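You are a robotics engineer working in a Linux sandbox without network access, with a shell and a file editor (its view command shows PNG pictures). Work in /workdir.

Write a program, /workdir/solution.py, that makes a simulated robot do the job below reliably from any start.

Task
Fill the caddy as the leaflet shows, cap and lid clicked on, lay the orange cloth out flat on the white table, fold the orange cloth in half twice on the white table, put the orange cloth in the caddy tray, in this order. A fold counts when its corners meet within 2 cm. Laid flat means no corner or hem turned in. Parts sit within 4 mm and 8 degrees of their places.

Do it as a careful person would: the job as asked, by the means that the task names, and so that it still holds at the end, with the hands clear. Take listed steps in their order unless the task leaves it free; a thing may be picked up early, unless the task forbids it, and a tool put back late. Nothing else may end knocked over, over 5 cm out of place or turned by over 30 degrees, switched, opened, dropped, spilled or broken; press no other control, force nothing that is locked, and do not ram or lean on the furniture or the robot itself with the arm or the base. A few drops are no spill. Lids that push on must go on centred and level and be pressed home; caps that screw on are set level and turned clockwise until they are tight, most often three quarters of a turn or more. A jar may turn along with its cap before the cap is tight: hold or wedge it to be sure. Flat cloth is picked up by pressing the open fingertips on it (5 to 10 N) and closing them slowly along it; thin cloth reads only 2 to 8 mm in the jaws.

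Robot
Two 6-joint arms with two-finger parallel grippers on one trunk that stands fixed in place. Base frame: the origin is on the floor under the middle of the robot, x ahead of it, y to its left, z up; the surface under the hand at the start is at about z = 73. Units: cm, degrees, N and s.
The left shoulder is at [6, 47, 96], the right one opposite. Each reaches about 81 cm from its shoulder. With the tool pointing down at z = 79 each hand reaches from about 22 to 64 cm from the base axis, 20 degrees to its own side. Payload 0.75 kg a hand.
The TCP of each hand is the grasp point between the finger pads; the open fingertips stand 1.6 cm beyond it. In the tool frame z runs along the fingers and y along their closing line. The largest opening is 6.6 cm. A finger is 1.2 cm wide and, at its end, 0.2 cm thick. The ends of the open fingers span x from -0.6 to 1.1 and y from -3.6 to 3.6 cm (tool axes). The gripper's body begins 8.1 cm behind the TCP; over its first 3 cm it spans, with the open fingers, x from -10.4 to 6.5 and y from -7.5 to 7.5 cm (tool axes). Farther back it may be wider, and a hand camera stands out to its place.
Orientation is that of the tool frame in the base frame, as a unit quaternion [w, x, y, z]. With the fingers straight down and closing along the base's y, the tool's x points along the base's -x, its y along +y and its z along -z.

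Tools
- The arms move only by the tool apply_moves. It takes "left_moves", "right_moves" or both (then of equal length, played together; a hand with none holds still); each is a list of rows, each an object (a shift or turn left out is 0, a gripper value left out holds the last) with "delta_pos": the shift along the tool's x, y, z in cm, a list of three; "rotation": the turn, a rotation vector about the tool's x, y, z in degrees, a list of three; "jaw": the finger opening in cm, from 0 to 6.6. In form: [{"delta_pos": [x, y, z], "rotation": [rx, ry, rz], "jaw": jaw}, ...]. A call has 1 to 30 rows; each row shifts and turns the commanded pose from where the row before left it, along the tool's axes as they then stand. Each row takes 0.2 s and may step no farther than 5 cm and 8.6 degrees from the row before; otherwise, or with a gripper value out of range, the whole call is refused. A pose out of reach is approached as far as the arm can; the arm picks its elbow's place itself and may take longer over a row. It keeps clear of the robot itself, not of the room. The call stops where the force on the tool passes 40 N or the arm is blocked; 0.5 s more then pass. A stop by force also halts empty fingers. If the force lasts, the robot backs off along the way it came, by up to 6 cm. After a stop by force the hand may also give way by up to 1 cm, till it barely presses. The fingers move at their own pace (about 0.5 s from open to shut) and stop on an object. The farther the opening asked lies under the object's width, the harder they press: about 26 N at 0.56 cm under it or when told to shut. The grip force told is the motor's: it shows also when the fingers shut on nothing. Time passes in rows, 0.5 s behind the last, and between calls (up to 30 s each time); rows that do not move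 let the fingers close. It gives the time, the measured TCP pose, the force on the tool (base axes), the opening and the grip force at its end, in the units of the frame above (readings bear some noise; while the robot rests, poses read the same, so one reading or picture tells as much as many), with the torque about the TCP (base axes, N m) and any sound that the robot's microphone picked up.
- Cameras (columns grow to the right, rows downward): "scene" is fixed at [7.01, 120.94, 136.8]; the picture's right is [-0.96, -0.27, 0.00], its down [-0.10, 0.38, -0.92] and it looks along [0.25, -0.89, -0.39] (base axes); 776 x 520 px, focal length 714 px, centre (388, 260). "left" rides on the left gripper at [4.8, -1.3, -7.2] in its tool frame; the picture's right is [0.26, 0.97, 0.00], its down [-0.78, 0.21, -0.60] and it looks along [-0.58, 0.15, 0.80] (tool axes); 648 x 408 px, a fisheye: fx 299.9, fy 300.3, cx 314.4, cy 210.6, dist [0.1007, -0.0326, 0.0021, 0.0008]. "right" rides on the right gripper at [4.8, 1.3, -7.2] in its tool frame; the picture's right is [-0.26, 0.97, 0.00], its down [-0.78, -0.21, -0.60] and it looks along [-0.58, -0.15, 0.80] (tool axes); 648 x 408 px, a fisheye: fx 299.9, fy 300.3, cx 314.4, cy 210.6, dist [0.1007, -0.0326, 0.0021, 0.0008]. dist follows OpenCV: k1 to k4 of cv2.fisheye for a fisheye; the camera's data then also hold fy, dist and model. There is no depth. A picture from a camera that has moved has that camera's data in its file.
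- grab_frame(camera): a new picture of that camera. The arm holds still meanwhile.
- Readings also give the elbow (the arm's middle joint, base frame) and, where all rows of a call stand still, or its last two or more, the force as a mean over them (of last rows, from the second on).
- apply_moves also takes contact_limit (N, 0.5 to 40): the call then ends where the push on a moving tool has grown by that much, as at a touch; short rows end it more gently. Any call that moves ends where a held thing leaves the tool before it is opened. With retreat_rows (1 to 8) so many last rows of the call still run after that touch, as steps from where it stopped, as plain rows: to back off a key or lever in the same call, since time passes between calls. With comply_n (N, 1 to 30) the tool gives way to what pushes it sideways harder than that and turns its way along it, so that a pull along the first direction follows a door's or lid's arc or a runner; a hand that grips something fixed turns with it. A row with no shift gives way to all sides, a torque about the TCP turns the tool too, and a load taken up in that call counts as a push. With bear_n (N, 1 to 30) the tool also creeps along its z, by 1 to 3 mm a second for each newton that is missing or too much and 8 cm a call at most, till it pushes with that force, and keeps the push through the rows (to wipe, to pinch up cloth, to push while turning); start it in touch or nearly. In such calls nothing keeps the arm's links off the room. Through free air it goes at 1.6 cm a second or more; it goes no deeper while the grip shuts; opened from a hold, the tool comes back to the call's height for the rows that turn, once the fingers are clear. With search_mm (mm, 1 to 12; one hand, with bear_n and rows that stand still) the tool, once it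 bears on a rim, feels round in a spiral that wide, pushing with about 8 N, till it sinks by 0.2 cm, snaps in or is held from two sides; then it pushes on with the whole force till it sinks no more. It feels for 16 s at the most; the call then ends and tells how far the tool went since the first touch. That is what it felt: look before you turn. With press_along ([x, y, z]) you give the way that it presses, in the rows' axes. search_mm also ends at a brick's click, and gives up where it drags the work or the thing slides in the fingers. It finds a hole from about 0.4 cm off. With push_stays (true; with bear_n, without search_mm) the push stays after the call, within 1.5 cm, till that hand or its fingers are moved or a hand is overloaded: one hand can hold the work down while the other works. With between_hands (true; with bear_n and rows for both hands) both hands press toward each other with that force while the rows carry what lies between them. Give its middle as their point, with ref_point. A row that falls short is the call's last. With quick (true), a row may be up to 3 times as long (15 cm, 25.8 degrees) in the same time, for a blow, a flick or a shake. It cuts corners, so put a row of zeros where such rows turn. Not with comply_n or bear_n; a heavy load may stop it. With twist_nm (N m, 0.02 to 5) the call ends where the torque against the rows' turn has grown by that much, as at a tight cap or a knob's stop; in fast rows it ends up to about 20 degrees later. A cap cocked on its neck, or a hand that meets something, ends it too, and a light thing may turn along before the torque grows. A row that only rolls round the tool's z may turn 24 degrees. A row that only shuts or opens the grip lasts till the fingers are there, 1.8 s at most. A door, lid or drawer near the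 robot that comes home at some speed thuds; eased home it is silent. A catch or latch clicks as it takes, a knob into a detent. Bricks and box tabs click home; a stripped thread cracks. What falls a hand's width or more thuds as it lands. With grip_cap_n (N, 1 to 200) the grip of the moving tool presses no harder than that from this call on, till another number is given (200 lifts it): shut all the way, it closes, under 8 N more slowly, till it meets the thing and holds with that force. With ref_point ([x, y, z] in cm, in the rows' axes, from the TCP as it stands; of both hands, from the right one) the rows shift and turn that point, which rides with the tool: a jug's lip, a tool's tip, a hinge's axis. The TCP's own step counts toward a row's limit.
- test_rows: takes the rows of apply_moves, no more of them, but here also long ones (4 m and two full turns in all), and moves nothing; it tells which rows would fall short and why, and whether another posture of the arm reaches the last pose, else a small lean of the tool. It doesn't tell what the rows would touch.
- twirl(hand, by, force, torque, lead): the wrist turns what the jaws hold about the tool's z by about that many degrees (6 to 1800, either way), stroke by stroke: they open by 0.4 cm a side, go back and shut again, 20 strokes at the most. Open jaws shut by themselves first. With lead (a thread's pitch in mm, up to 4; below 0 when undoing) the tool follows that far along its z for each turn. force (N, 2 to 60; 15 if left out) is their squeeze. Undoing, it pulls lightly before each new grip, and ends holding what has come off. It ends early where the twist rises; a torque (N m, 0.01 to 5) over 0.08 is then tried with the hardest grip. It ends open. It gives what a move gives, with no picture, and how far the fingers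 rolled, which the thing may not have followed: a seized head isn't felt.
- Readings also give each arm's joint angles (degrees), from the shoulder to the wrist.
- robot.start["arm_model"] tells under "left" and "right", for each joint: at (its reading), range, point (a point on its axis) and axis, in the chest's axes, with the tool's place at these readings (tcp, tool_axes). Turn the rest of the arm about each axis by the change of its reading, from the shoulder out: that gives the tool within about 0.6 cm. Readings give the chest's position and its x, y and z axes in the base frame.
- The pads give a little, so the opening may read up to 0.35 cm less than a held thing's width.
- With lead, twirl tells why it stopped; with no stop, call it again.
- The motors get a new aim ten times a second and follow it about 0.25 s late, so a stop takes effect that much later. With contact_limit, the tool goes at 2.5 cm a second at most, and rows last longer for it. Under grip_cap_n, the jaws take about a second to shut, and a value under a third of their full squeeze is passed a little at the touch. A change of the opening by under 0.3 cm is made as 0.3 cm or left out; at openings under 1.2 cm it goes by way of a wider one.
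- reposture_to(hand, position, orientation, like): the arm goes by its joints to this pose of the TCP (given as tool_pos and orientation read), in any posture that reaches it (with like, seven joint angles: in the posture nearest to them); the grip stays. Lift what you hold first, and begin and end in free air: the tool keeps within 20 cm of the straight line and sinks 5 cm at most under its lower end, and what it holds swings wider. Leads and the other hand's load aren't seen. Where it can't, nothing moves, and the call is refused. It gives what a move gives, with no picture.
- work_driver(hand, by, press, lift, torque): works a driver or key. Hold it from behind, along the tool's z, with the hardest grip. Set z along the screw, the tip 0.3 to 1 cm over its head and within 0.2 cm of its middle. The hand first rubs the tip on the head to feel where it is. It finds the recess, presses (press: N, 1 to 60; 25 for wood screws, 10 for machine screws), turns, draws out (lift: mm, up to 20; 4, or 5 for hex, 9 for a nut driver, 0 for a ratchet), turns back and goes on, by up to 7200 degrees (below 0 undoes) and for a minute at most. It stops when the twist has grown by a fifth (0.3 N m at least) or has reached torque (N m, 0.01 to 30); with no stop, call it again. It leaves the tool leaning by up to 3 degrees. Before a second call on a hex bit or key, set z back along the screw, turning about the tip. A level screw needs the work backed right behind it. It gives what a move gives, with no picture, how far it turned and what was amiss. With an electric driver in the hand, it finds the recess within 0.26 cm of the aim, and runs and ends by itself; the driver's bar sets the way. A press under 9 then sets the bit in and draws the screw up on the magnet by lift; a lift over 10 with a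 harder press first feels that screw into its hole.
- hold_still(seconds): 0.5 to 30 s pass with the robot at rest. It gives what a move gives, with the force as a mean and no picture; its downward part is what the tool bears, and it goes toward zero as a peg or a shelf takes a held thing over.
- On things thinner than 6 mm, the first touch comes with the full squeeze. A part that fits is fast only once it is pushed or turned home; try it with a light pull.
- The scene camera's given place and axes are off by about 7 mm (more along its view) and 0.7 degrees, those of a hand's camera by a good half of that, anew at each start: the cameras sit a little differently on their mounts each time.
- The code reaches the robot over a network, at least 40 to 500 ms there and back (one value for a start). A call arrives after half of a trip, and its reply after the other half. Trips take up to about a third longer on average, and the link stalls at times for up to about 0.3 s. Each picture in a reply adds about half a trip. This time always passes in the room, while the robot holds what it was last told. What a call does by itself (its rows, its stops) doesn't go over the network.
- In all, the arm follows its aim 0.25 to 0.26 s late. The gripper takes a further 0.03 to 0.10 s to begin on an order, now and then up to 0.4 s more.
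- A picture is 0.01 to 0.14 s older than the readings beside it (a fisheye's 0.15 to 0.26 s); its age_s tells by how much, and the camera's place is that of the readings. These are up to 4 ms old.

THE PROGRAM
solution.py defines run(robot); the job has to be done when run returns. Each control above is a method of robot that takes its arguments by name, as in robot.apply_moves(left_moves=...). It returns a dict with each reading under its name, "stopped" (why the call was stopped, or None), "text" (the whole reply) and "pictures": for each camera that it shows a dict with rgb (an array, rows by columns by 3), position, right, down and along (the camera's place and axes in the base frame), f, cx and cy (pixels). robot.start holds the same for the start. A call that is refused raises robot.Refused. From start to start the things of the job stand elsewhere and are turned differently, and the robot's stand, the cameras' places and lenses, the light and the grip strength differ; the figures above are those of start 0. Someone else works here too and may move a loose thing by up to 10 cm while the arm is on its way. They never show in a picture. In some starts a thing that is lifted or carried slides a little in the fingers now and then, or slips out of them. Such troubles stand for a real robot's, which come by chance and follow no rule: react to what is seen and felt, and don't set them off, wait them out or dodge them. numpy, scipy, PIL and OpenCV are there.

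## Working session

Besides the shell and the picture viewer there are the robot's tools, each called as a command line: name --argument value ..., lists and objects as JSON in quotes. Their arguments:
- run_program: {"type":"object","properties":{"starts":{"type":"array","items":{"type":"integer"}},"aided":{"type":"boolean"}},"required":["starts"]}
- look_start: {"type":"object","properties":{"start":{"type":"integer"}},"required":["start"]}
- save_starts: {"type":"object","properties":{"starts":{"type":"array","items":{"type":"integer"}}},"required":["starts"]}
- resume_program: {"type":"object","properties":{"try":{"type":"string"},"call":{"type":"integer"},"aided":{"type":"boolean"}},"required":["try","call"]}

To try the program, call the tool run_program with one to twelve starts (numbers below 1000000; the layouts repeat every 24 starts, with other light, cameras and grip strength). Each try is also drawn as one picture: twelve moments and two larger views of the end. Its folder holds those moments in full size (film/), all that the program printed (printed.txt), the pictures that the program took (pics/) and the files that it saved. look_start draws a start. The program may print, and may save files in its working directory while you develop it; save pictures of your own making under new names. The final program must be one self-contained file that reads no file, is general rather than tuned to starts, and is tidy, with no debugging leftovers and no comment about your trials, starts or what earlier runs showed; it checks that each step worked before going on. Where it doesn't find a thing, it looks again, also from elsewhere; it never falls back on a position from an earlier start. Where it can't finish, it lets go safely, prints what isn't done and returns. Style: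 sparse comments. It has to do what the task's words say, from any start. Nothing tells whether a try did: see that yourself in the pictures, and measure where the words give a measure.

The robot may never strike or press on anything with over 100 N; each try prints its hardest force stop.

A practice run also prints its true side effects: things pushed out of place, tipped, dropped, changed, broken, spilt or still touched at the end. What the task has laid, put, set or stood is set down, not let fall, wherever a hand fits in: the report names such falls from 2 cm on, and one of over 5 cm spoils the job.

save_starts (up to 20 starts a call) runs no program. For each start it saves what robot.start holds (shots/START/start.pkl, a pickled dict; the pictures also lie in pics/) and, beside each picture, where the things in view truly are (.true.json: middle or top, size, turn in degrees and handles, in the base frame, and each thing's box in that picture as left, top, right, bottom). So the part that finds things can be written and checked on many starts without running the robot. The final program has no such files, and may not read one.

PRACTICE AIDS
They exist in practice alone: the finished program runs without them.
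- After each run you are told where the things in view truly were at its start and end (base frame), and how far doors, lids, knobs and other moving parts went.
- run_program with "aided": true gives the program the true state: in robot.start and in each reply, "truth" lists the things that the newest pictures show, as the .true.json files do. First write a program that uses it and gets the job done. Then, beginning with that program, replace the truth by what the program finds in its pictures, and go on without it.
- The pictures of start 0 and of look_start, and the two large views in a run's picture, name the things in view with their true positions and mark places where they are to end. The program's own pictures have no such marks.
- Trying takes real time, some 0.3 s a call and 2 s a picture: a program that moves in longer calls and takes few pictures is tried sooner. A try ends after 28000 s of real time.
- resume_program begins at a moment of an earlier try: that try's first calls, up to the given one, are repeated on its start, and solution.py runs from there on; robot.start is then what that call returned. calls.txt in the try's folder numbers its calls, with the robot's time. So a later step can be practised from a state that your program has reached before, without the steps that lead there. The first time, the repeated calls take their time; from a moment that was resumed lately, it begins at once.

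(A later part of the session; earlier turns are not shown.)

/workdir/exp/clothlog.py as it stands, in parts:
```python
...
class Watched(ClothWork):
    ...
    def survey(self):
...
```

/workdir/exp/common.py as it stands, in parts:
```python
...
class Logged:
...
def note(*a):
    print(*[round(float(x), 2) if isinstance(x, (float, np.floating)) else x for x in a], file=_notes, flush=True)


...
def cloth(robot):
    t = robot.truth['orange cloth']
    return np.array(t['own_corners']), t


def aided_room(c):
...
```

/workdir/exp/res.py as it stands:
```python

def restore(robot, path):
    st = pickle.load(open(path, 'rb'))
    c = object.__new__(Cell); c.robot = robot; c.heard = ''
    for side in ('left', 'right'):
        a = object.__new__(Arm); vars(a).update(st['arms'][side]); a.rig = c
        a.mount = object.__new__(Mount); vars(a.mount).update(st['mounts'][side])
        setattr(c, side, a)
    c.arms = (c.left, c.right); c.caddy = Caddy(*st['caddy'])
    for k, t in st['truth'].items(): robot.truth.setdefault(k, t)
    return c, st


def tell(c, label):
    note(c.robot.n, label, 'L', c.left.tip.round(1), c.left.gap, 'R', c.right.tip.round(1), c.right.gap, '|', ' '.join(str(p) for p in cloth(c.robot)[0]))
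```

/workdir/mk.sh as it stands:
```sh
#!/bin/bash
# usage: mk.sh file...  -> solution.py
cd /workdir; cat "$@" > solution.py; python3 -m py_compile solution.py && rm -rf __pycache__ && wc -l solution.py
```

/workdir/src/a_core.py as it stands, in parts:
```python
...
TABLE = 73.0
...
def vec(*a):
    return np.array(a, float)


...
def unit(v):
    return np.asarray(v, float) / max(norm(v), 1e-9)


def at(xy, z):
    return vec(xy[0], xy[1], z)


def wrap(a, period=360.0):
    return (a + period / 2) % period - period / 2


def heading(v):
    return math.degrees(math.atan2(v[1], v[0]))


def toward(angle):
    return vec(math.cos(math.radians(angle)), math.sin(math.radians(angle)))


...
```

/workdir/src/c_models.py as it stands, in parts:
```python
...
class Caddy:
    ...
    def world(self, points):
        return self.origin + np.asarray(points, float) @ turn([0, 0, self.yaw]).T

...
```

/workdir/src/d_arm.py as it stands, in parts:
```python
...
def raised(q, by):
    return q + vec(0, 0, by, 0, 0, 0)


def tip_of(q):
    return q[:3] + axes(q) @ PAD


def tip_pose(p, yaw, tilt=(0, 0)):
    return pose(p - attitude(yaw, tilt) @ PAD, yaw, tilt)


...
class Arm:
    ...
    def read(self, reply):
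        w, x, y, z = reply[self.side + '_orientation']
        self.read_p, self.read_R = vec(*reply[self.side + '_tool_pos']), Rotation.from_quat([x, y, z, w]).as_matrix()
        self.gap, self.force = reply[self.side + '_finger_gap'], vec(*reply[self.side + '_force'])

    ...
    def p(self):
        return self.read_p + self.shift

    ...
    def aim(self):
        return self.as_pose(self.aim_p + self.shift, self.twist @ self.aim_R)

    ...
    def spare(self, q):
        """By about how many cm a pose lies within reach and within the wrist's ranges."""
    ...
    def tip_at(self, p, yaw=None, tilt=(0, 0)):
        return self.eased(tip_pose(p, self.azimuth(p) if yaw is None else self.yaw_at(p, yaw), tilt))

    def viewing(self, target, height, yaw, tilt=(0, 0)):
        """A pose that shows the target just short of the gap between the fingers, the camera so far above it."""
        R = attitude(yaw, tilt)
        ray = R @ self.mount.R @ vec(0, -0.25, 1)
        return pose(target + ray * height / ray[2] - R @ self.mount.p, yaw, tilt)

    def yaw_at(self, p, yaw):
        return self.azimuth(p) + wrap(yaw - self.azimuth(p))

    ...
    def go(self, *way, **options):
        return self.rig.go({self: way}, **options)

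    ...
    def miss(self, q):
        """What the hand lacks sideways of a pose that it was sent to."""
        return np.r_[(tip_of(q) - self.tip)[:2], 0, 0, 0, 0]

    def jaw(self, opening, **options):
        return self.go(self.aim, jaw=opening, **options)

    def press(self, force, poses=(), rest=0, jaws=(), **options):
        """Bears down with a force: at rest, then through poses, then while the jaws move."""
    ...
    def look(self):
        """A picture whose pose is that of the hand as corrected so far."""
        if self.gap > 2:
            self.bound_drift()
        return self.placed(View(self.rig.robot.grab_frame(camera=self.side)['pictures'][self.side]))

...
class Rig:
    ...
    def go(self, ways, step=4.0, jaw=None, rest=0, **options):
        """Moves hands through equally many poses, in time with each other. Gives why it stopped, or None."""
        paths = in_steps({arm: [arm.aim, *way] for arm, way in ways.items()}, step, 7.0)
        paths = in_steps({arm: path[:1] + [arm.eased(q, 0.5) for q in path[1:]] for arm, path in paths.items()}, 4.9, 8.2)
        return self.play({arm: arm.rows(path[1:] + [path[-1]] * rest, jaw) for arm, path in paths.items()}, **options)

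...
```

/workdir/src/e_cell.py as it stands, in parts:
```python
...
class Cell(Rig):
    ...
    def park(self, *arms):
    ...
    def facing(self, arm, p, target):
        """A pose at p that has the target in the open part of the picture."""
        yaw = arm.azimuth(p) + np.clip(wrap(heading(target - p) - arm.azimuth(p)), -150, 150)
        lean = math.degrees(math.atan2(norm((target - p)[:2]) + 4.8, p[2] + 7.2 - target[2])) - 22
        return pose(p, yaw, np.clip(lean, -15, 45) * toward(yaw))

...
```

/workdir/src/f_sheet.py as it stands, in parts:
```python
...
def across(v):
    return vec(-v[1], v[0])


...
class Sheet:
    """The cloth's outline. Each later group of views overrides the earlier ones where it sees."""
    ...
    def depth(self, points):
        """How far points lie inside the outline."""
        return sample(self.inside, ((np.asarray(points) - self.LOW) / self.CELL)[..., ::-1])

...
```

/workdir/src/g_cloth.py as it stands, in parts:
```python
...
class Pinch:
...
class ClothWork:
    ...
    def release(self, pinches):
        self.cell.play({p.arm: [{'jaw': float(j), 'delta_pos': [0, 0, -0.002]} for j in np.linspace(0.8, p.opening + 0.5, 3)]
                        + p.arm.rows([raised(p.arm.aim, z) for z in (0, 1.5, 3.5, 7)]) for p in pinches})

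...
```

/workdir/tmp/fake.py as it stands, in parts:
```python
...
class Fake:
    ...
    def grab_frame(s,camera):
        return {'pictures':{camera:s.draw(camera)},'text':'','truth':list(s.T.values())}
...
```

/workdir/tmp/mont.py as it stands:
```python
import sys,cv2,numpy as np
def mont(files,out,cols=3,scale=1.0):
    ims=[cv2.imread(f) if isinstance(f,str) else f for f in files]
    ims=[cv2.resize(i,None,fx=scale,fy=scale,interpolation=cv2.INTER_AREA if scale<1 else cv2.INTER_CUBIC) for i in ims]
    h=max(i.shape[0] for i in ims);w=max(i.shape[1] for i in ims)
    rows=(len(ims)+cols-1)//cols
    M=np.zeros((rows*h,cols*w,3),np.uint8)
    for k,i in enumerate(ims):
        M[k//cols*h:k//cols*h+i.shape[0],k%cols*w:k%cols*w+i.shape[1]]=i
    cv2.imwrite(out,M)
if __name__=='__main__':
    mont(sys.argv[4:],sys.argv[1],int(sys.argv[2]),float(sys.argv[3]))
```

```bash
cd /workdir; ls runs | tr '\n' ' '; echo; tail -32 runs/010_start3/notes.txt | cut -c1-220; echo; tail -25 runs/010_start7/notes.txt | cut -c1-220; cat runs/011_start3/notes.txt | cut -c1-200 | head -30
```

```text
003_start0 004_start0 004_start1 004_start12 005_start2 005_start3 005_start4 005_start5 006_start0 006_start4 007_start0 007_start16 007_start19 007_start3 007_start7 007_start9 008_start0 008_start1 008_start17 008_start9 009_start0 009_start1 009_start10 009_start14 009_start2 009_start3 009_start4 009_start8 009_start9 010_start0 010_start1 010_start10 010_start14 010_start2 010_start3 010_start5 010_start6 010_start7 010_start9 011_start3 012_start7 013_start3 014_start3 015_start3 016_start3 
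   stretch 21.98 21.55 0.12 0.26
   stretch 24.05 23.43 0.12 0.26
   stretch 25.93 24.74 0.12 0.26
41    hang [ 64.2 -12.7 100. ] [ 64.5  13.9  96.7  68.   -2.1  80.6  66.6 -13.4  98.1  66.9  -6.4  92.7]
46 SURVEY 2 area 0.48 open 0.52 [ 31.9  17.3  73.3  52.1  -1.1  73.1  35.4 -15.6  73.1  43.2  -4.1  73.2] flat False stray 3.2
50  pinch l 0 [33.1 14.1] off [-0.6 -0.   0. ] yaw 47 lean 0 op 3.2 margin 0.66 GAP 0.0 (3.2, 6, 0.32)
55  pinch l 1 [33.7 13.1] off [ 0.1  0.1 -0. ] yaw 47 lean 0 op 4.8 margin 1.28 GAP 0.19 (4.8, 6, 0.32)
58  pinch r 0 [49.1  0.2] off [ 0.2 -0.2  0.4] yaw 47 lean 15 op 3.2 margin 0.61 GAP 0.41 (3.2, 10, 0.6)
   stretch 21.34 20.8 0.17 0.14
   stretch 23.3 21.35 0.19 0.14
62    hang [ 35.1 -10.4 101.7] [ 35.8  12.2 101.9  34.6 -11.3  98.7  29.1 -13.1  81.6  29.3  10.2  80. ]
64    hang [ 26.1 -10.1  90.2] [ 27.1  12.1  90.2  26.2 -11.7  87.3  19.6 -12.4  70.   21.2  10.1  68.1]
68 SURVEY 3 area 0.93 open 0.94 [ 61.8  13.8  73.1  62.5 -13.   73.1  37.  -14.8  73.7  35.6  11.7  73.7] flat True stray 0.75
FLAT
72  pinch l 0 [60.5 11. ] off [-0.2  0.1  0.6] yaw 0 lean 18 op 3.2 margin 0.98 GAP 0.17 (3.2, 6, 0.32)
75  pinch r 0 [ 61.3 -10.1] off [-0.1 -0.1  0.7] yaw 0 lean 30 op 3.2 margin 0.64 GAP 0.17 (3.2, 10, 0.6)
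78    fold l tip [41.2 10.2 76.9] end [38.8  8.5] gap 0.15 target [36.  12.2] seen [36.8 11.1]
78    fold r tip [ 41.5 -11.4  76. ] end [ 37.1 -12.1] gap 0.15 target [ 37.4 -13.3] seen [ 36.1 -14.5]
       [ 43.8  11.1  77.2  43.  -12.6  75.3  36.6 -14.9  73.7  36.   11.7  73.7]
81    fold l tip [38.5  8.5 73.8] end [38.8  8.5] gap 0.15
82    fold r tip [ 37.  -12.2  73.6] end [ 37.1 -12.1] gap 0.15
       [ 41.4  10.3  74.6  38.9 -13.8  73.2  33.  -15.2  74.2  36.2  11.1  73.8]
85 SURVEY 4 area 0.42 open 0.44 [ 41.6  10.5  74.2  39.2 -14.   73.4  32.6 -15.2  74.   36.3  10.8  73.8] flat False stray 1.32
90  pinch r 0 [42.8  9.5] off [-0.1 -0.1  0.6] yaw 79 lean 30 op 5.0 margin 1.79 GAP 0.88 (5.0, 6, 0.32)
92    fold r tip [ 37.8 -12.5  77. ] end [ 37.5 -16.6] gap 0.24 target [ 37.6 -16.8] seen [ 37.6 -16.8]
       [ 38.5 -10.   77.9  39.3 -14.3  73.4  33.1 -15.9  73.4  39.1  -9.7  74.8]
95    fold r tip [ 37.2 -16.7  73.9] end [ 37.5 -16.6] gap 0.24
       [ 38.5 -15.   76.2  38.3 -15.   73.2  32.5 -17.   73.5  37.7 -12.7  74.1]
99 SURVEY 5 area 0.19 open 0.20 [ 36.3 -15.4  76.6  37.  -14.8  73.2  31.5 -16.4  73.4  36.1 -12.5  75. ] flat False stray 2.25
104  pinch r 0 [38.  -9.9] off [-0.   0.   0.4] yaw 69 lean 0 op 5.0 margin 1.69 GAP 0.27 (5.0, 10, 0.6)
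106    hang [ 49.7 -36.6  90.9] [ 47.  -40.1  75.6  48.2 -33.7  79.8  49.3 -30.4  81.   44.4 -41.7  79.2]
END [ 48.2 -43.   73.2  44.7 -31.   74.   48.4 -27.6  73.7  43.7 -40.1  75.4] [ 50.3 -30.   73. ]

   stretch 18.03 18.03 0.2 0.19
   stretch 20.53 20.44 0.2 0.19
   stretch 22.94 22.07 0.2 0.2
77    hang [ 30.4 -12.8 102.5] [ 32.    9.1 101.1  29.8 -12.5 104.7  22.   -8.8  78.7  30.   12.1  80.6]
79    hang [ 21.3 -12.4  90.5] [ 22.9   8.8  89.3  20.3 -11.9  92.7  15.3  -5.8  66.5  20.   12.3  68.8]
83 SURVEY 5 area 0.96 open 0.94 [ 57.2  11.4  73.1  56.9 -15.3  74.   31.1 -15.7  73.5  31.1  10.8  73.1] flat True stray 0.89
FLAT
87  pinch l 0 [55.7  9.1] off [-0.2  0.1  0.2] yaw -2 lean 15 op 3.2 margin 0.75 GAP 0.2 (3.2, 6, 0.32)
90  pinch r 0 [ 57.9 -10.2] off [-0.1 -0.3  0.6] yaw -2 lean 27 op 4.8 margin 0.63 GAP 0.19 (4.8, 6, 0.6)
93    fold l tip [36.8  9.7 77.1] end [33.7  8.8] gap 0.2 target [31.4 11.6] seen [32.  11.1]
93    fold r tip [ 38.7 -11.2  77. ] end [ 34.5 -12.7] gap 0.19 target [ 33.2 -13.3] seen [ 32.8 -15.5]
       [ 38.6  11.   77.3  38.9 -11.   77.7  32.7 -15.1  73.5  30.   10.9  73.1]
96    fold l tip [33.6  8.7 73.9] end [33.7  8.8] gap 0.2
97    fold r tip [ 34.4 -12.8  73.7] end [ 34.5 -12.7] gap 0.19
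       [ 35.6   9.9  73.8  34.8 -12.4  74.4  31.6 -15.1  73.5  28.3  10.4  73.1]
100 SURVEY 6 area 0.44 open 0.44 [ 35.7  11.   74.   35.1 -12.4  73.4  31.4 -14.8  73.5  28.2  10.5  73.1] flat False stray 0.66
105  pinch r 0 [36.2  9.7] off [-0.1 -0.3 -0.7] yaw 95 lean 27 op 5.0 margin 1.52 GAP 0.2 (5.0, 6, 0.32)
107    fold r tip [37.1 -8.2 76.7] end [ 38.  -11.4] gap 0.2 target [ 38.8 -14.8] seen [ 38.8 -14.8]
       [ 35.8  -5.7  77.5  35.6 -13.1  73.4  32.  -15.5  73.5  37.8   2.8  73.1]
110    fold r tip [ 38.1 -11.4  73.8] end [ 38.  -11.4] gap 0.2
       [ 36.2 -10.3  74.7  34.1 -14.1  73.3  30.1 -15.3  73.5  39.   -1.4  73.2]
113 SURVEY 7 area 0.23 open 0.23 [ 35.4 -10.5  76.2  35.  -14.3  73.3  30.8 -15.3  73.5  40.   -1.   73.1] flat False stray 1.42
118  pinch r 0 [40.6 -4.4] off [ 0.2 -0.1 -0.1] yaw 80 lean 0 op 5.0 margin 1.64 GAP 0.29 (5.0, 10, 0.6)
120    hang [ 44.7 -46.3  90.2] [ 46.2 -55.3  77.3  46.9 -47.9  75.3  42.6 -47.9  75.9  44.6 -42.5  90.4]
END [ 43.3 -48.8  79.3  46.5 -46.3  73.9  41.7 -45.9  73.7  45.4 -31.8  73.7] [ 45.3 -40.   73. ]
2 SURVEY 1 area 0.92 open 0.94 [ 61.8  13.8  73.1  62.5 -13.   73.1  37.  -14.8  73.7  35.6  11.7  73.7] flat True stray 0.71
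6  pinch l 0 [36.8  8.7] off [-0.  0. -0.] yaw 1 lean 0 op 3.6 margin 0.94 GAP 0.0 None
11  pinch l 1 [36.8  7.6] off [ 0.  -0.2 -0. ] yaw 1 lean 0 op 4.1 margin 1.22 GAP 0.0 None
16  pinch l 2 [37.   6.2] off [ 0.1  0.2 -0.1] yaw 1 lean 0 op 4.6 margin 1.22 GAP 0.9 None
19  pinch r 0 [ 38.  -11.8] off [-0.4 -0.5  0.2] yaw 1 lean 0 op 3.6 margin 0.44 GAP 0.0 None
24  pinch r 1 [ 38.2 -11.2] off [-0.   0.2  0.1] yaw 1 lean 0 op 4.1 margin 1.28 GAP 0.17 None
24 pinched L [37.2  6.4 72.9] 0.92 R [ 38.2 -11.   73.1] 0.17 | [61.2 13.5 73.1] [ 62.1 -13.2  73.1] [ 37.4 -12.5  73. ] [36.2  8.  73.4]
25 s 2 z 6 L [38.2  7.1 77.2] 0.92 R [ 39.2 -11.5  77.5] 0.17 | [61.  13.3 73.1] [ 62.2 -13.2  73.1] [ 38.1 -12.4  76.2] [37.   8.7 77.7]
26 s 4 z 16 L [40.5  7.  87. ] 0.92 R [ 41.5 -11.2  87.3] 0.17 | [57.2 11.8 73.1] [ 57.1 -14.8  73.1] [ 40.3 -11.9  86.1] [39.3  8.5 87.5]
28 s 3 z 27 L [40.2  6.9 98.5] 0.92 R [ 41.3 -11.1  98.3] 0.17 | [39.8 11.3 76.3] [ 42.4 -14.7  76.3] [ 40.  -11.7  97. ] [39.   8.4 99. ]
29 s -5 z 27 L [32.1  6.1 98.8] 0.92 R [ 33.5 -11.2  99.2] 0.17 | [31.2 10.1 76.6] [ 33.3 -15.6  77.4] [ 32.1 -11.9  97.9] [30.8  7.7 99.3]
30 s -4 z 24 L [32.8  6.1 97. ] 0.92 R [ 34.1 -11.   97.3] 0.17 | [32.7 10.6 74.7] [ 35.  -15.1  75.3] [ 32.8 -11.6  95.9] [31.5  7.7 97.4]
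32 s -1 z 21 L [35.7  6.8 94. ] 0.92 R [ 36.8 -11.3  94.2] 0.17 | [35.6 11.4 73.1] [ 36.1 -15.   73.1] [ 35.5 -11.9  92.8] [34.4  8.3 94.5]
33 s 3 z 19 L [39.6  6.9 91.5] 0.92 R [ 40.6 -11.2  91.8] 0.17 | [35.6 11.4 73.1] [ 36.9 -15.3  73.1] [ 39.4 -11.8  90.5] [38.4  8.4 92. ]
35 s 8 z 15 L [44.6  6.9 88. ] 0.92 R [ 45.6 -10.8  88. ] 0.17 | [35.7 11.2 73.6] [ 37.4 -15.4  73.1] [ 44.4 -11.4  86.7] [43.5  8.4 88.5]
37 s 10 z 12 L [46.7  7.2 84.4] 0.92 R [ 47.6 -10.9  84.6] 0.17 | [35.9 11.1 74.1] [ 37.6 -15.4  73.1] [ 46.4 -11.5  83.2] [45.5  8.7 84.9]
38 s 8 z 9 L [44.9  7.2 80.3] 0.92 R [ 45.8 -11.4  80.4] 0.17 | [35.9 11.1 74.1] [ 37.6 -15.4  73.1] [ 44.6 -12.1  79.1] [43.7  8.7 80.8]
40 s 4 z 5 L [40.8  7.2 77. ] 0.92 R [ 41.7 -11.5  77.1] 0.17 | [35.9 11.1 74.1] [ 37.5 -15.4  73.1] [ 40.5 -12.3  75.9] [39.7  8.8 77.5]
44 s 1 z 2 L [37.6  7.1 74.1] 0.92 R [ 38.7 -11.6  74.4] 0.17 | [35.5 11.3 74.2] [ 36.6 -15.5  73.1] [ 37.5 -12.6  73.2] [36.5  8.6 74.6]
45 s 0 z 0 L [37.2  6.7 73.4] 0.92 R [ 38.1 -11.5  73.4] 0.17 | [35.5 11.2 74.4] [ 36.5 -15.7  73.1] [ 37.2 -13.1  73.2] [36.1  8.4 73.8]
46 released L [36.7  7.4 78.7] 5.07 R [ 37.5 -12.1  78.8] 4.66 | [35.3 12.4 73.6] [ 36.2 -14.9  73.1] [ 36.7 -14.2  73.3] [35.7 10.1 73.3]
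48 SURVEY 2 area 0.48 open 0.50 [ 35.3  12.4  73.6  36.2 -14.9  73.1  36.7 -14.2  73.3  35.7  10.1  73.3] flat False stray 0.44
52 TEST op 4.0 F 6 z0 73.10 L [38.1  6.6 73. ] 0.2 R [ 37.6 -22.9 111.8] 6.6 | [35.6 11.5 73.3] [ 36.2 -15.   73.1] [ 36.7 -14.3  73.2] [37.5  9.1 74.2]
55    lifted L [37.6  7.4 77.4] 0.2 R [ 37.6 -22.9 111.9] 6.6 | [33.7 12.5 73.1] [ 36.  -14.4  73.1] [ 36.5 -13.6  73.2] [36.3 10.2 77.4]
57    released L [37.7  7.6 78.7] 4.51 R [ 37.6 -23.  111.9] 6.6 | [33.7 12.6 73.1] [ 36.  -14.4  73.1] [ 36.5 -13.6  73.2] [36.6 10.6 74.2]
61 TEST op 4.0 F 15 z0 73.18 L [37.8  7.4 79. ] 4.51 R [39.4 -9.8 73.2] 0.17 | [33.7 12.6 73.1] [ 36.7 -12.2  73.1] [ 37.  -11.7  73.3] [36.5 10.7 74.2]
64    lifted L [37.8  7.4 79.1] 4.51 R [ 38.3 -11.1  77. ] 0.17 | [34.1 12.5 73.3] [ 34.9 -14.4  73.1] [ 35.8 -12.6  76.1] [36.3 10.3 74.1]
66    released L [37.8  7.3 79.2] 4.51 R [ 38.1 -11.3  78. ] 4.54 | [34.1 12.5 73.3] [ 34.1 -14.4  73.1] [ 35.4 -14.1  73.2] [36.4 10.3 74.1]
70 TEST op 4.0 F 28 z0 73.06 L [40.1  5.2 73. ] 0.24 R [ 38.2 -11.1  78.4] 4.54 | [36.5  9.8 75.1] [ 33.9 -13.7  73.1] [ 35.  -13.4  73.2] [39.4  7.7 73.4]
73    lifted L [37.6  8.3 74.7] 0.24 R [ 38.2 -11.1  78.4] 4.54 | [32.7 12.2 73.1] [ 33.5 -11.4  73.1] [ 34.5 -11.   73.2] [36.1 10.6 74.8]
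```

```bash
cd /workdir; cat > exp/f5.py <<'EOF'

def edge_pose(arm, p, way, opening, roll, outside=0.8):
    yaw = arm.yaw_at(p, heading(way) - 90)
    tip = at(p + (opening / 2 - outside) * way, TABLE + opening / 2 * math.sin(math.radians(roll)))
    poses = [tip_pose(tip, yaw, roll * way + lean * toward(yaw)) for lean in range(0, 36, 3)]
    return next((q for q in poses if arm.spare(q) > 0.8), poses[-1])


def edge_of(sheet, p, way, width=0.8):
    s = np.arange(-4, 4, 0.05)
    inside = np.max([sheet.depth(p + s[:, None] * way + t * across(way)) for t in (-width, 0, width)], 0) > 0
    return p + way * s[inside.argmax()]


def edge_pinch(w, arm, p, way, opening=4.5, roll=5, force=7):
    c = w.cell
    q = edge_pose(arm, p, way, opening, roll)
    arm.go(raised(q, max(10, min(16, arm.aim[2] - q[2]))), raised(q, 5), jaw=opening, step=4.8, rest=1)
    sheet = Sheet(*w.views, [arm.look()], level=TABLE + 0.25)
    p2 = edge_of(sheet, p, way)
    q2 = edge_pose(arm, p2, way, opening, roll)
    arm.go(raised(q2, 0.7) + 0.6 * arm.miss(raised(q, 5)))
    arm.press(force, rest=4)
    arm.look()
    tell(c, 'EDGE planned %s seen %s off %s' % (p.round(1), p2.round(1), (arm.tip - tip_of(q2)).round(2)))
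    arm.press(force, jaws=np.r_[np.linspace(opening, 0, int(opening / 0.45) + 1)[1:], 0, 0])
    arm.look()
    tell(c, '  shut')
    return q2


def ends_of(sheet):
    corners = cv2.boxPoints(cv2.minAreaRect(np.float32(sheet.outline))).astype(float)
    order = corners[np.argsort(corners[:, 1])]
    return order[:2].mean(0), order[2:].mean(0)


def run(robot):
    robot = Logged(robot)
    c, st = restore(robot, '/workdir/runs/011_start3/state048.pkl')
    aided_room(c)
    w = Watched(c); vars(w).update(st['work'])
    L, R = c.arms
    sheet = w.survey()
    near, far = ends_of(sheet)
    way = unit(far - near)
    L.go(L.viewing(at(vec(42, 2), TABLE), 40, -90, (0, -20)))
    q = edge_pinch(w, R, near, way)
    p0 = R.tip[:2]; free = (far - p0) @ way
    note('free', free, 'near', near, 'far', far)
    def to(s, z, tilt=0, pic=False, t=0, **kw):
        R.go(R.tip_at(at(p0 + s * way + t * across(way), TABLE + z), q[3], tilt * way), step=2.5, **kw)
        tell(c, 's %.1f z %.1f' % (s, z))
        if pic: L.look(); R.look(); robot.grab_frame(camera='scene')
    to(1, 5, 5, True)
    to(0.5, 11); to(0, 15.5, 0, True)
    C = cloth(robot)[0]; far2 = (C[0] + C[3])[:2] / 2
    end = (far2 - p0) @ way; t = (far2 - p0) @ across(way)
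    fold = end - 13.5; flap = free - 13.5
    note('end', end, 'fold', fold, 'flap', flap, 'side', t)
    to(fold + 1, flap + 0.5, 0, True, t)
    to(fold + 0.3 * flap, 0.8 * flap, -5, False, t)
    to(fold + 0.65 * flap, 0.5 * flap, -10, True, t)
    to(fold + 0.9 * flap, 2.5, -10, True, t)
    to(fold + flap, 0.7, -10, True, t)
    w.release([Pinch(R, q, 4.5, 0)]); tell(c, 'released')
    w.middle = p0 + (fold + 6.5) * way
    sheet = w.survey()
    c.park(L)
    corners = cv2.boxPoints(cv2.minAreaRect(np.float32(sheet.outline))).astype(float)
    note('box', corners.round(1).ravel())
    spine, loose = ends_of(sheet)
    way = unit(loose - spine)
    q = edge_pinch(w, R, spine, way, 4.5, 6)
    K = c.caddy
    yaw = q[3] + wrap(K.yaw + 90 - heading(way))
    way_poses = [R.tip_at(at(R.tip[:2] - 1 * way, TABLE + 5), q[3])] + [R.tip_at(K.world([-0.5, y, z]), yaw, (8, 0)) for y, z in ((12, 8), (4, 8), (-2, 7), (-5, 4), (-6, 1.5))]
    for k, g in enumerate(way_poses):
        R.go(g, step=2.5); tell(c, 'stow %d' % k)
        if k in (0, 2, 5): robot.grab_frame(camera='scene'); R.look()
    w.release([Pinch(R, q, 4.0, 0)]); tell(c, 'released')
    R.go(R.viewing(K.origin, 35, 0)); R.look()
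    note('tray', K.origin)
EOF
./mk.sh src/*.py exp/common.py exp/clothlog.py exp/res.py exp/f5.py
```

```text
1486 solution.py
```

resume_program --try "011_start3" --call 114 --aided true

```text
start 3: the program ran to its end; ended at 297 s after 62 calls; force stops 0; side effects: care spray on the floor; care cap on the floor; picture: runs/017_start3/film.png
truly, at the start (base frame, cm): screen spray middle [38.6, -0.6, 77.8], turned -166.0 degrees; dust brush middle [35.6, -30.5, 79.1], turned -90.0 degrees; putty tin middle [36.0, -37.6, 74.8], turned -133.0 degrees; spray cap middle [44.0, -13.2, 74.5], turned -169.0 degrees; putty lid middle [34.1, -23.5, 73.6], turned 7.0 degrees; orange cloth middle [55.2, -5.3, 75.1], its own corners [[46.6, -1.1, 73.1], [49.5, -5.8, 73.1], [62.3, -12.0, 73.1], [53.9, 0.9, 73.1]], 22% lying open; white table top [61.8, 23.0, 73.0], turned -90.0 degrees; caddy tray top [50.3, -30.0, 73.6], turned -90.0 degrees; brush stand middle [35.6, -30.5, 74.2], turned -90.0 degrees; cleaning caddy middle [53.2, -30.0, 74.8], turned -90.0 degrees
truly, at the end (base frame, cm): screen spray middle [24.8, -8.8, 1.6], turned 169.0 degrees; dust brush middle [35.6, -30.5, 79.1], turned -90.0 degrees; putty tin middle [36.0, -37.6, 74.8], turned -133.0 degrees; spray cap middle [31.6, -11.4, 1.5], turned 101.0 degrees; putty lid middle [34.1, -23.5, 73.6], turned 7.0 degrees; orange cloth middle [48.6, -21.1, 74.3], its own corners [[45.7, -5.4, 73.8], [43.5, -21.1, 75.0], [43.9, -35.8, 73.7], [44.0, -10.0, 73.2]], 50% lying open; white table top [61.8, 23.0, 73.0], turned -90.0 degrees; caddy tray top [50.3, -30.0, 73.6], turned -90.0 degrees; brush stand middle [35.6, -30.5, 74.2], turned -90.0 degrees; cleaning caddy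 middle [53.2, -30.0, 74.8], turned -90.0 degrees; green t-shirt middle [55.2, 44.1, 76.5], its own corners (two of the hem, then the upper outer ends) [[57.6, 38.1, 73.1], [52.9, 43.2, 73.1], [56.2, 54.9, 73.1], [59.1, 46.6, 73.1]], the middle of its top edge [57.4, 45.7, 80.7], 17% lying open; leaflet middle [77.7, -20.1, 86.3], turned -89.0 degrees; folded green t-shirt middle [48.3, 76.2, 76.1], turned -89.0 degrees
```

```bash
cd /workdir; cut -c1-230 runs/017_start3/notes.txt; ls runs/017_start3/pics | tr '\n' ' '; cat tmp/a3.py
```

```text
2 SURVEY 1 area 0.48 open 0.50 [ 35.3  12.4  73.6  36.2 -14.9  73.1  36.7 -14.2  73.3  35.7  10.1  73.3] flat False stray 0.51
8 EDGE planned [ 42.7 -15.6] seen [ 42.7 -14.7] off [-0.36 -0.53 -0.02] L [ 37.3  31.2 106. ] 6.56 R [ 42.3 -13.7  73.2] 4.56 | [35.3 12.4 73.6] [ 36.2 -14.9  73.1] [ 36.6 -14.2  73.4] [35.7 10.1 73.3]
9 STOP stopped in row 8 (right hand): the held thing left the tool; the commanded pose is now the
10   shut L [ 37.3  31.3 106. ] 6.56 R [ 42.8 -13.4  73.1] 0.99 | [35.3 12.2 73.6] [ 36.6 -14.8  73.1] [ 37.  -14.4  73.4] [35.7  9.9 73.3]
free 24.78 near [ 42.7 -15.6] far [42.7 11.4]
11 s 1.0 z 5.0 L [ 37.3  31.3 106. ] 6.56 R [ 42.6 -13.1  76.9] 0.88 | [35.3 12.2 73.6] [ 36.5 -14.8  73.1] [ 37.  -14.5  73.2] [35.7  9.9 73.3]
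15 s 0.5 z 11.0 L [ 37.3  31.3 106. ] 6.56 R [ 42.5 -13.4  82.8] 0.88 | [35.3 12.2 73.6] [ 36.5 -14.8  73.1] [ 37.  -14.5  73.2] [35.7  9.9 73.3]
16 s 0.0 z 15.5 L [ 37.3  31.3 106. ] 6.56 R [ 42.4 -13.6  87.3] 0.88 | [35.3 12.2 73.6] [ 36.5 -14.8  73.1] [ 37.  -14.5  73.2] [35.7  9.9 73.3]
end 24.43 fold 10.93 flap 11.28 side 7.25
20 s 11.9 z 11.8 L [ 37.3  31.3 106. ] 6.56 R [35.4 -1.8 84.9] 0.88 | [35.3 12.2 73.6] [ 36.5 -14.8  73.1] [ 37.  -14.5  73.2] [35.7  9.9 73.3]
24 s 14.3 z 9.0 L [ 37.3  31.3 106. ] 6.56 R [35.5  0.6 82.1] 0.88 | [35.3 12.2 73.6] [ 36.5 -14.8  73.1] [ 37.  -14.5  73.2] [35.7  9.9 73.3]
25 s 18.3 z 5.6 L [ 37.3  31.3 106. ] 6.56 R [35.6  4.5 78.9] 0.88 | [35.3 12.2 73.6] [ 36.5 -14.8  73.1] [ 37.  -14.5  73.2] [35.7  9.9 73.3]
29 s 21.1 z 2.5 L [ 37.3  31.3 106. ] 6.56 R [35.6  7.2 75.7] 0.88 | [35.3 12.2 73.6] [ 36.5 -14.8  73.1] [ 37.  -14.5  73.2] [35.7  9.9 73.3]
33 s 22.2 z 0.7 L [ 37.3  31.3 106. ] 6.56 R [35.8  8.6 74.1] 0.88 | [35.3 12.3 73.4] [ 36.5 -14.8  73.1] [ 37.  -14.5  73.2] [35.9 10.2 73.3]
37 released L [ 37.3  31.3 106. ] 6.56 R [35.6  8.1 78.8] 4.98 | [35.1 11.9 73.6] [ 36.5 -14.8  73.1] [ 37.  -14.5  73.2] [35.9  9.5 73.2]
39 SURVEY 2 area 0.49 open 0.50 [ 35.1  11.9  73.6  36.5 -14.8  73.1  37.  -14.5  73.2  35.9   9.5  73.2] flat False stray 0.56
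box [ 35.5  11.6  36.1 -15.7  49.7 -15.4  49.1  11.9]
45 EDGE planned [ 42.9 -15.5] seen [ 42.9 -14.7] off [ 0.05 -0.53  0.06] L [30.3 43.9 98.3] 6.56 R [ 42.9 -13.8  73.3] 4.51 | [35.1 11.9 73.6] [ 36.5 -14.8  73.1] [ 37.  -14.5  73.2] [35.9  9.5 73.2]
47   shut L [30.3 43.9 98.3] 6.56 R [ 43.4 -13.3  73.1] 0.2 | [35.1 11.9 73.6] [ 36.8 -15.   73.1] [ 37.4 -15.   73.8] [35.9  9.4 73.2]
48 stow 0 L [30.3 43.9 98.3] 6.56 R [ 43.  -14.8  76.6] 0.19 | [35.7 11.1 73.6] [ 35.7 -15.9  73.1] [ 36.9 -15.5  77.4] [36.3  8.6 73.2]
51 stow 1 L [30.3 43.9 98.3] 6.56 R [ 49.  -18.1  79.4] 0.19 | [37.4  7.9 73.8] [ 36.1 -18.9  73.1] [ 42.9 -19.5  79.1] [37.2  3.4 73.3]
52 stow 2 L [30.3 43.9 98.2] 6.56 R [ 49.4 -25.8  80.1] 0.19 | [43.3  2.5 73.7] [ 38.2 -20.4  73.1] [ 43.3 -26.7  79.7] [42.1 -2.1 73.3]
55 stow 3 L [30.3 43.9 98.2] 6.56 R [ 49.6 -31.9  79.2] 0.19 | [45.2 -2.6 73.8] [ 43.  -19.   73.6] [ 43.4 -32.4  78.8] [43.6 -7.2 73.3]
56 stow 4 L [30.3 43.9 98.2] 6.56 R [ 50.  -34.7  77.3] 0.19 | [45.5 -5.  73.7] [ 43.4 -20.6  75.3] [ 43.9 -35.2  76.8] [43.9 -9.7 73.2]
57 stow 5 L [30.3 43.9 98.2] 6.56 R [ 50.  -35.4  74.8] 0.19 | [45.7 -5.4 73.8] [ 43.5 -21.1  75. ] [ 43.8 -36.   74.4] [ 44.  -10.   73.2]
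60 released L [30.3 43.9 98.2] 6.56 R [ 49.2 -35.7  80.3] 4.56 | [45.7 -5.4 73.8] [ 43.5 -21.1  75. ] [ 43.9 -35.8  73.7] [ 44.  -10.   73.2]
tray [ 50.3 -30.   73. ]
145_right.json 145_right.png 148_right.json 148_right.png 152_right.json 152_right.png 154_right.json 154_right.png 156_left.json 156_left.png 157_right.json 157_right.png 158_scene.json 158_scene.png 161_left.json 161_left.png 162_right.json 162_right.png 163_scene.json 163_scene.png 165_left.json 165_left.png 166_right.json 166_right.png 167_scene.json 167_scene.png 170_left.json 170_left.png 171_right.json 171_right.png 172_scene.json 172_scene.png 174_left.json 174_left.png 175_right.json 175_right.png 176_scene.json 176_scene.png 178_left.json 178_left.png 179_right.json 179_right.png 180_scene.json 180_scene.png 183_right.json 183_right.png 187_right.json 187_right.png 190_right.json 190_right.png 192_right.json 192_right.png 194_scene.json 194_scene.png 195_right.json 195_right.png 198_scene.json 198_scene.png 199_right.json 199_right.png 203_scene.json 203_scene.png 204_right.json 204_right.png 207_right.json 207_right.png exec(open('/workdir/tmp/dev.py').read())
run=sys.argv[1]; a,b=int(sys.argv[2]),int(sys.argv[3])
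ims=[]
for n,cam,p,r,T in shots(run):
    if cam!='scene' and a<=n<=b:
        im=np.ascontiguousarray(p['rgb'][:,:,::-1]); cv2.putText(im,f'{n}{cam[0]}',(5,400),0,.7,(0,255,255),2); ims.append(im)
mont(ims,'tmp/m.png',int(sys.argv[4]) if len(sys.argv)>4 else 3,float(sys.argv[5]) if len(sys.argv)>5 else 1)
```

```bash
cd /workdir; cat > tmp/mm.py <<'EOF'
import sys,cv2,glob,numpy as np
sys.path.insert(0,'/workdir/tmp')
from mont import mont
# usage: mm.py rundir cols scale [crop x0,y0,x1,y1|-] n n n ...
run,cols,sc,crop=sys.argv[1],int(sys.argv[2]),float(sys.argv[3]),sys.argv[4]
ims=[]
for n in sys.argv[5:]:
    f=glob.glob(f'{run}/pics/{int(n):03d}_*.png')[0]; im=cv2.imread(f)
    if 'scene' in f: im=cv2.resize(im[100:406,150:636],(648,408))
    if crop!='-':
        x0,y0,x1,y1=map(int,crop.split(',')); im=im[y0:y1,x0:x1]
    im=np.ascontiguousarray(np.clip((im/255.)**0.8*270,0,255).astype(np.uint8)); cv2.putText(im,n,(5,20),0,.7,(0,255,0),2); ims.append(im)
mont(ims,'tmp/m.png',cols,sc)
EOF
python3 tmp/mm.py runs/017_start3 3 1.0 130,100,530,408 152 154 157 190 192 195
```

```text
(no output)
```

View /workdir/tmp/m.png

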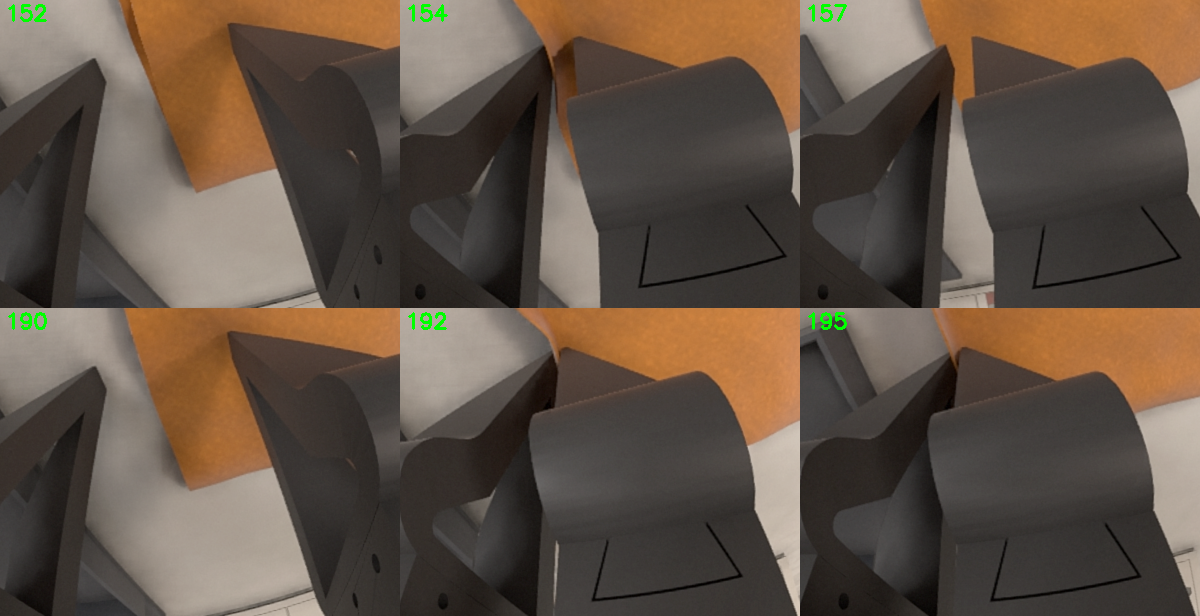

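```bash
cd /workdir
cat > exp/f6.py <<'EOF'

def ticket():
    p = '/workdir/tmp/ticket'; k = int(open(p).read()); open(p, 'w').write(str(k + 1)); note('TICKET', k); return k


def shut(arm, force, opening, pace=0.45):
    for _ in range(3):
        if not arm.press(force, jaws=np.r_[np.linspace(arm.gap, 0, int(arm.gap / pace) + 2)[1:], 0, 0]): break


def edge_pose(arm, p, way, opening, roll, outside=0.8):
    yaw = arm.yaw_at(p, heading(way) - 90)
    tip = at(p + (opening / 2 - outside) * way, TABLE + opening / 2 * math.sin(math.radians(roll)))
    poses = [tip_pose(tip, yaw, roll * way + lean * toward(yaw)) for lean in range(0, 36, 3)]
    return next((q for q in poses if arm.spare(q) > 0.8), poses[-1])


def edge_of(sheet, p, way, width=0.8):
    s = np.arange(-4, 4, 0.05)
    inside = np.max([sheet.depth(p + s[:, None] * way + t * across(way)) for t in (-width, 0, width)], 0) > 0
    return p + way * s[inside.argmax()]


def ends_of(sheet):
    corners = cv2.boxPoints(cv2.minAreaRect(np.float32(sheet.outline))).astype(float)
    order = corners[np.argsort(corners[:, 1])]
    return order[:2].mean(0), order[2:].mean(0)


def run(robot):
    robot = Logged(robot)
    c, st = restore(robot, '/workdir/runs/011_start3/state048.pkl')
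    aided_room(c)
    w = Watched(c); vars(w).update(st['work'])
    L, R = c.arms
    k = ticket()
    near, far = vec(42.7, -15.1), vec(42.3, 11.8)
    way = unit(far - near); out = -across(way)
    L.go(c.facing(L, vec(22, 18, 96), vec(42, -2, 78)))
    def pics(): L.look(); R.look(); robot.grab_frame(camera='scene')
    if k < 2:
        d, opening, force = ((0.5, 5, 10), (4.3, 6, 10))[k]
        p = (near + far) / 2 + d * out
        q = edge_pose(R, p, way, opening, 0, opening / 2)
        R.go(raised(q, 14), raised(q, 4), jaw=opening, step=4.8)
        R.go(raised(q, 0.7) + 0.6 * R.miss(q)); R.press(force, rest=4); tell(c, 'down')
        shut(R, force, opening); tell(c, 'shut'); pics()
        for z in (3, 6, 10, 16):
            R.go(R.tip_at(at(p, TABLE + z), q[3]), step=1.5, rest=1); tell(c, 'z %d' % z); pics()
        for s, z in ((6, 16), (5, 12.5), (2, 10.5), (-2, 7.5), (-5, 4), (-7, 0.8)):
            R.go(R.tip_at(at(p + s * way, TABLE + z), q[3]), step=2); tell(c, 's %d z %d' % (s, z))
            if s in (2, -7): pics()
        R.jaw(1.5, rest=1); R.go(raised(R.aim, 6)); tell(c, 'released'); pics()
    else:
        opening, force = 6.5, 14
        q = edge_pose(R, near, way, opening, 2, 0.5)
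        R.go(raised(q, 14), raised(q, 4), jaw=opening, step=4.8)
        R.go(raised(q, 0.7) + 0.6 * R.miss(q)); R.press(force, rest=4); tell(c, 'down'); R.look()
        shut(R, force, opening); tell(c, 'shut'); pics()
        p0 = R.tip[:2]
        for s, z, pic in ((1.5, 6, 1), (4, 15, 0), (3, 25, 1), (-3, 25, 0), (-3, 22.5, 0), (0, 20, 1), (4, 17, 0), (9, 13.5, 1), (11, 10, 0), (9, 7, 1), (6, 4, 1), (4, 1, 1)):
            R.go(R.tip_at(at(p0 + s * way, TABLE + z), q[3]), step=2.5); tell(c, 's %d z %d' % (s, z))
            if pic: pics()
        w.release([Pinch(R, q, 5, 0)]); tell(c, 'released'); pics()
    w.survey()
EOF
echo 0 > tmp/ticket; ./mk.sh src/*.py exp/common.py exp/clothlog.py exp/res.py exp/f6.py
```

```text
1468 solution.py
```

resume_program --try "011_start3" --call 114 --aided true

```text
start 3: the program ran to its end; ended at 270 s after 44 calls; force stops 0; side effects: care spray on the floor; care cap on the floor; picture: runs/018_start3/film.png
truly, at the start (base frame, cm): screen spray middle [38.6, -0.6, 77.8], turned -166.0 degrees; dust brush middle [35.6, -30.5, 79.1], turned -90.0 degrees; putty tin middle [36.0, -37.6, 74.8], turned -133.0 degrees; spray cap middle [44.0, -13.2, 74.5], turned -169.0 degrees; putty lid middle [34.1, -23.5, 73.6], turned 7.0 degrees; orange cloth middle [55.2, -5.3, 75.1], its own corners [[46.6, -1.1, 73.1], [49.5, -5.8, 73.1], [62.3, -12.0, 73.1], [53.9, 0.9, 73.1]], 22% lying open; white table top [61.8, 23.0, 73.0], turned -90.0 degrees; caddy tray top [50.3, -30.0, 73.6], turned -90.0 degrees; brush stand middle [35.6, -30.5, 74.2], turned -90.0 degrees; cleaning caddy middle [53.2, -30.0, 74.8], turned -90.0 degrees
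truly, at the end (base frame, cm): screen spray middle [24.8, -8.8, 1.6], turned 169.0 degrees; dust brush middle [35.6, -30.5, 79.1], turned -90.0 degrees; putty tin middle [36.0, -37.6, 74.8], turned -133.0 degrees; spray cap middle [31.6, -11.4, 1.5], turned 101.0 degrees; putty lid middle [34.1, -23.5, 73.6], turned 7.0 degrees; orange cloth middle [43.3, -4.4, 74.1], its own corners [[40.6, 6.1, 74.0], [43.8, 1.8, 73.0], [37.8, -1.4, 73.0], [38.5, 2.7, 73.3]], 26% lying open; white table top [61.8, 23.0, 73.0], turned -90.0 degrees; caddy tray top [50.3, -30.0, 73.6], turned -90.0 degrees; brush stand middle [35.6, -30.5, 74.2], turned -90.0 degrees; cleaning caddy middle [53.2, -30.0, 74.8], turned -90.0 degrees
```

resume_program --try "011_start3" --call 114 --aided true

```text
start 3: the program ran to its end; ended at 277 s after 44 calls; force stops 0; side effects: care spray on the floor; care cap on the floor; picture: runs/019_start3/film.png
truly, at the start (base frame, cm): screen spray middle [38.6, -0.6, 77.8], turned -166.0 degrees; dust brush middle [35.6, -30.5, 79.1], turned -90.0 degrees; putty tin middle [36.0, -37.6, 74.8], turned -133.0 degrees; spray cap middle [44.0, -13.2, 74.5], turned -169.0 degrees; putty lid middle [34.1, -23.5, 73.6], turned 7.0 degrees; orange cloth middle [55.2, -5.3, 75.1], its own corners [[46.6, -1.1, 73.1], [49.5, -5.8, 73.1], [62.3, -12.0, 73.1], [53.9, 0.9, 73.1]], 22% lying open; white table top [61.8, 23.0, 73.0], turned -90.0 degrees; caddy tray top [50.3, -30.0, 73.6], turned -90.0 degrees; brush stand middle [35.6, -30.5, 74.2], turned -90.0 degrees; cleaning caddy middle [53.2, -30.0, 74.8], turned -90.0 degrees
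truly, at the end (base frame, cm): screen spray middle [24.8, -8.8, 1.6], turned 169.0 degrees; dust brush middle [35.6, -30.5, 79.1], turned -90.0 degrees; putty tin middle [36.0, -37.6, 74.8], turned -133.0 degrees; spray cap middle [31.6, -11.4, 1.5], turned 101.0 degrees; putty lid middle [34.1, -23.5, 73.6], turned 7.0 degrees; orange cloth middle [44.5, -4.3, 74.3], its own corners [[39.5, 4.3, 73.1], [42.9, -1.6, 73.1], [46.0, -5.9, 73.1], [39.2, 2.8, 73.1]], 24% lying open; white table top [61.8, 23.0, 73.0], turned -90.0 degrees; caddy tray top [50.3, -30.0, 73.6], turned -90.0 degrees; brush stand middle [35.6, -30.5, 74.2], turned -90.0 degrees; cleaning caddy middle [53.2, -30.0, 74.8], turned -90.0 degrees
```

resume_program --try "011_start3" --call 114 --aided true

```text
start 3: the program ran to its end; ended at 277 s after 48 calls; force stops 0; side effects: care spray on the floor; care cap on the floor; picture: runs/020_start3/film.png
truly, at the start (base frame, cm): screen spray middle [38.6, -0.6, 77.8], turned -166.0 degrees; dust brush middle [35.6, -30.5, 79.1], turned -90.0 degrees; putty tin middle [36.0, -37.6, 74.8], turned -133.0 degrees; spray cap middle [44.0, -13.2, 74.5], turned -169.0 degrees; putty lid middle [34.1, -23.5, 73.6], turned 7.0 degrees; orange cloth middle [55.2, -5.3, 75.1], its own corners [[46.6, -1.1, 73.1], [49.5, -5.8, 73.1], [62.3, -12.0, 73.1], [53.9, 0.9, 73.1]], 22% lying open; white table top [61.8, 23.0, 73.0], turned -90.0 degrees; caddy tray top [50.3, -30.0, 73.6], turned -90.0 degrees; brush stand middle [35.6, -30.5, 74.2], turned -90.0 degrees; cleaning caddy middle [53.2, -30.0, 74.8], turned -90.0 degrees
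truly, at the end (base frame, cm): screen spray middle [24.8, -8.8, 1.6], turned 169.0 degrees; dust brush middle [35.6, -30.5, 79.1], turned -90.0 degrees; putty tin middle [36.0, -37.6, 74.8], turned -133.0 degrees; spray cap middle [31.6, -11.4, 1.5], turned 101.0 degrees; putty lid middle [34.1, -23.5, 73.6], turned 7.0 degrees; orange cloth middle [42.9, -7.7, 73.7], its own corners [[36.9, -15.1, 73.1], [35.9, -8.4, 73.1], [36.5, -8.7, 73.4], [38.4, -15.3, 73.2]], 27% lying open; white table top [61.8, 23.0, 73.0], turned -90.0 degrees; caddy tray top [50.3, -30.0, 73.6], turned -90.0 degrees; brush stand middle [35.6, -30.5, 74.2], turned -90.0 degrees; cleaning caddy middle [53.2, -30.0, 74.8], turned -90.0 degrees
```

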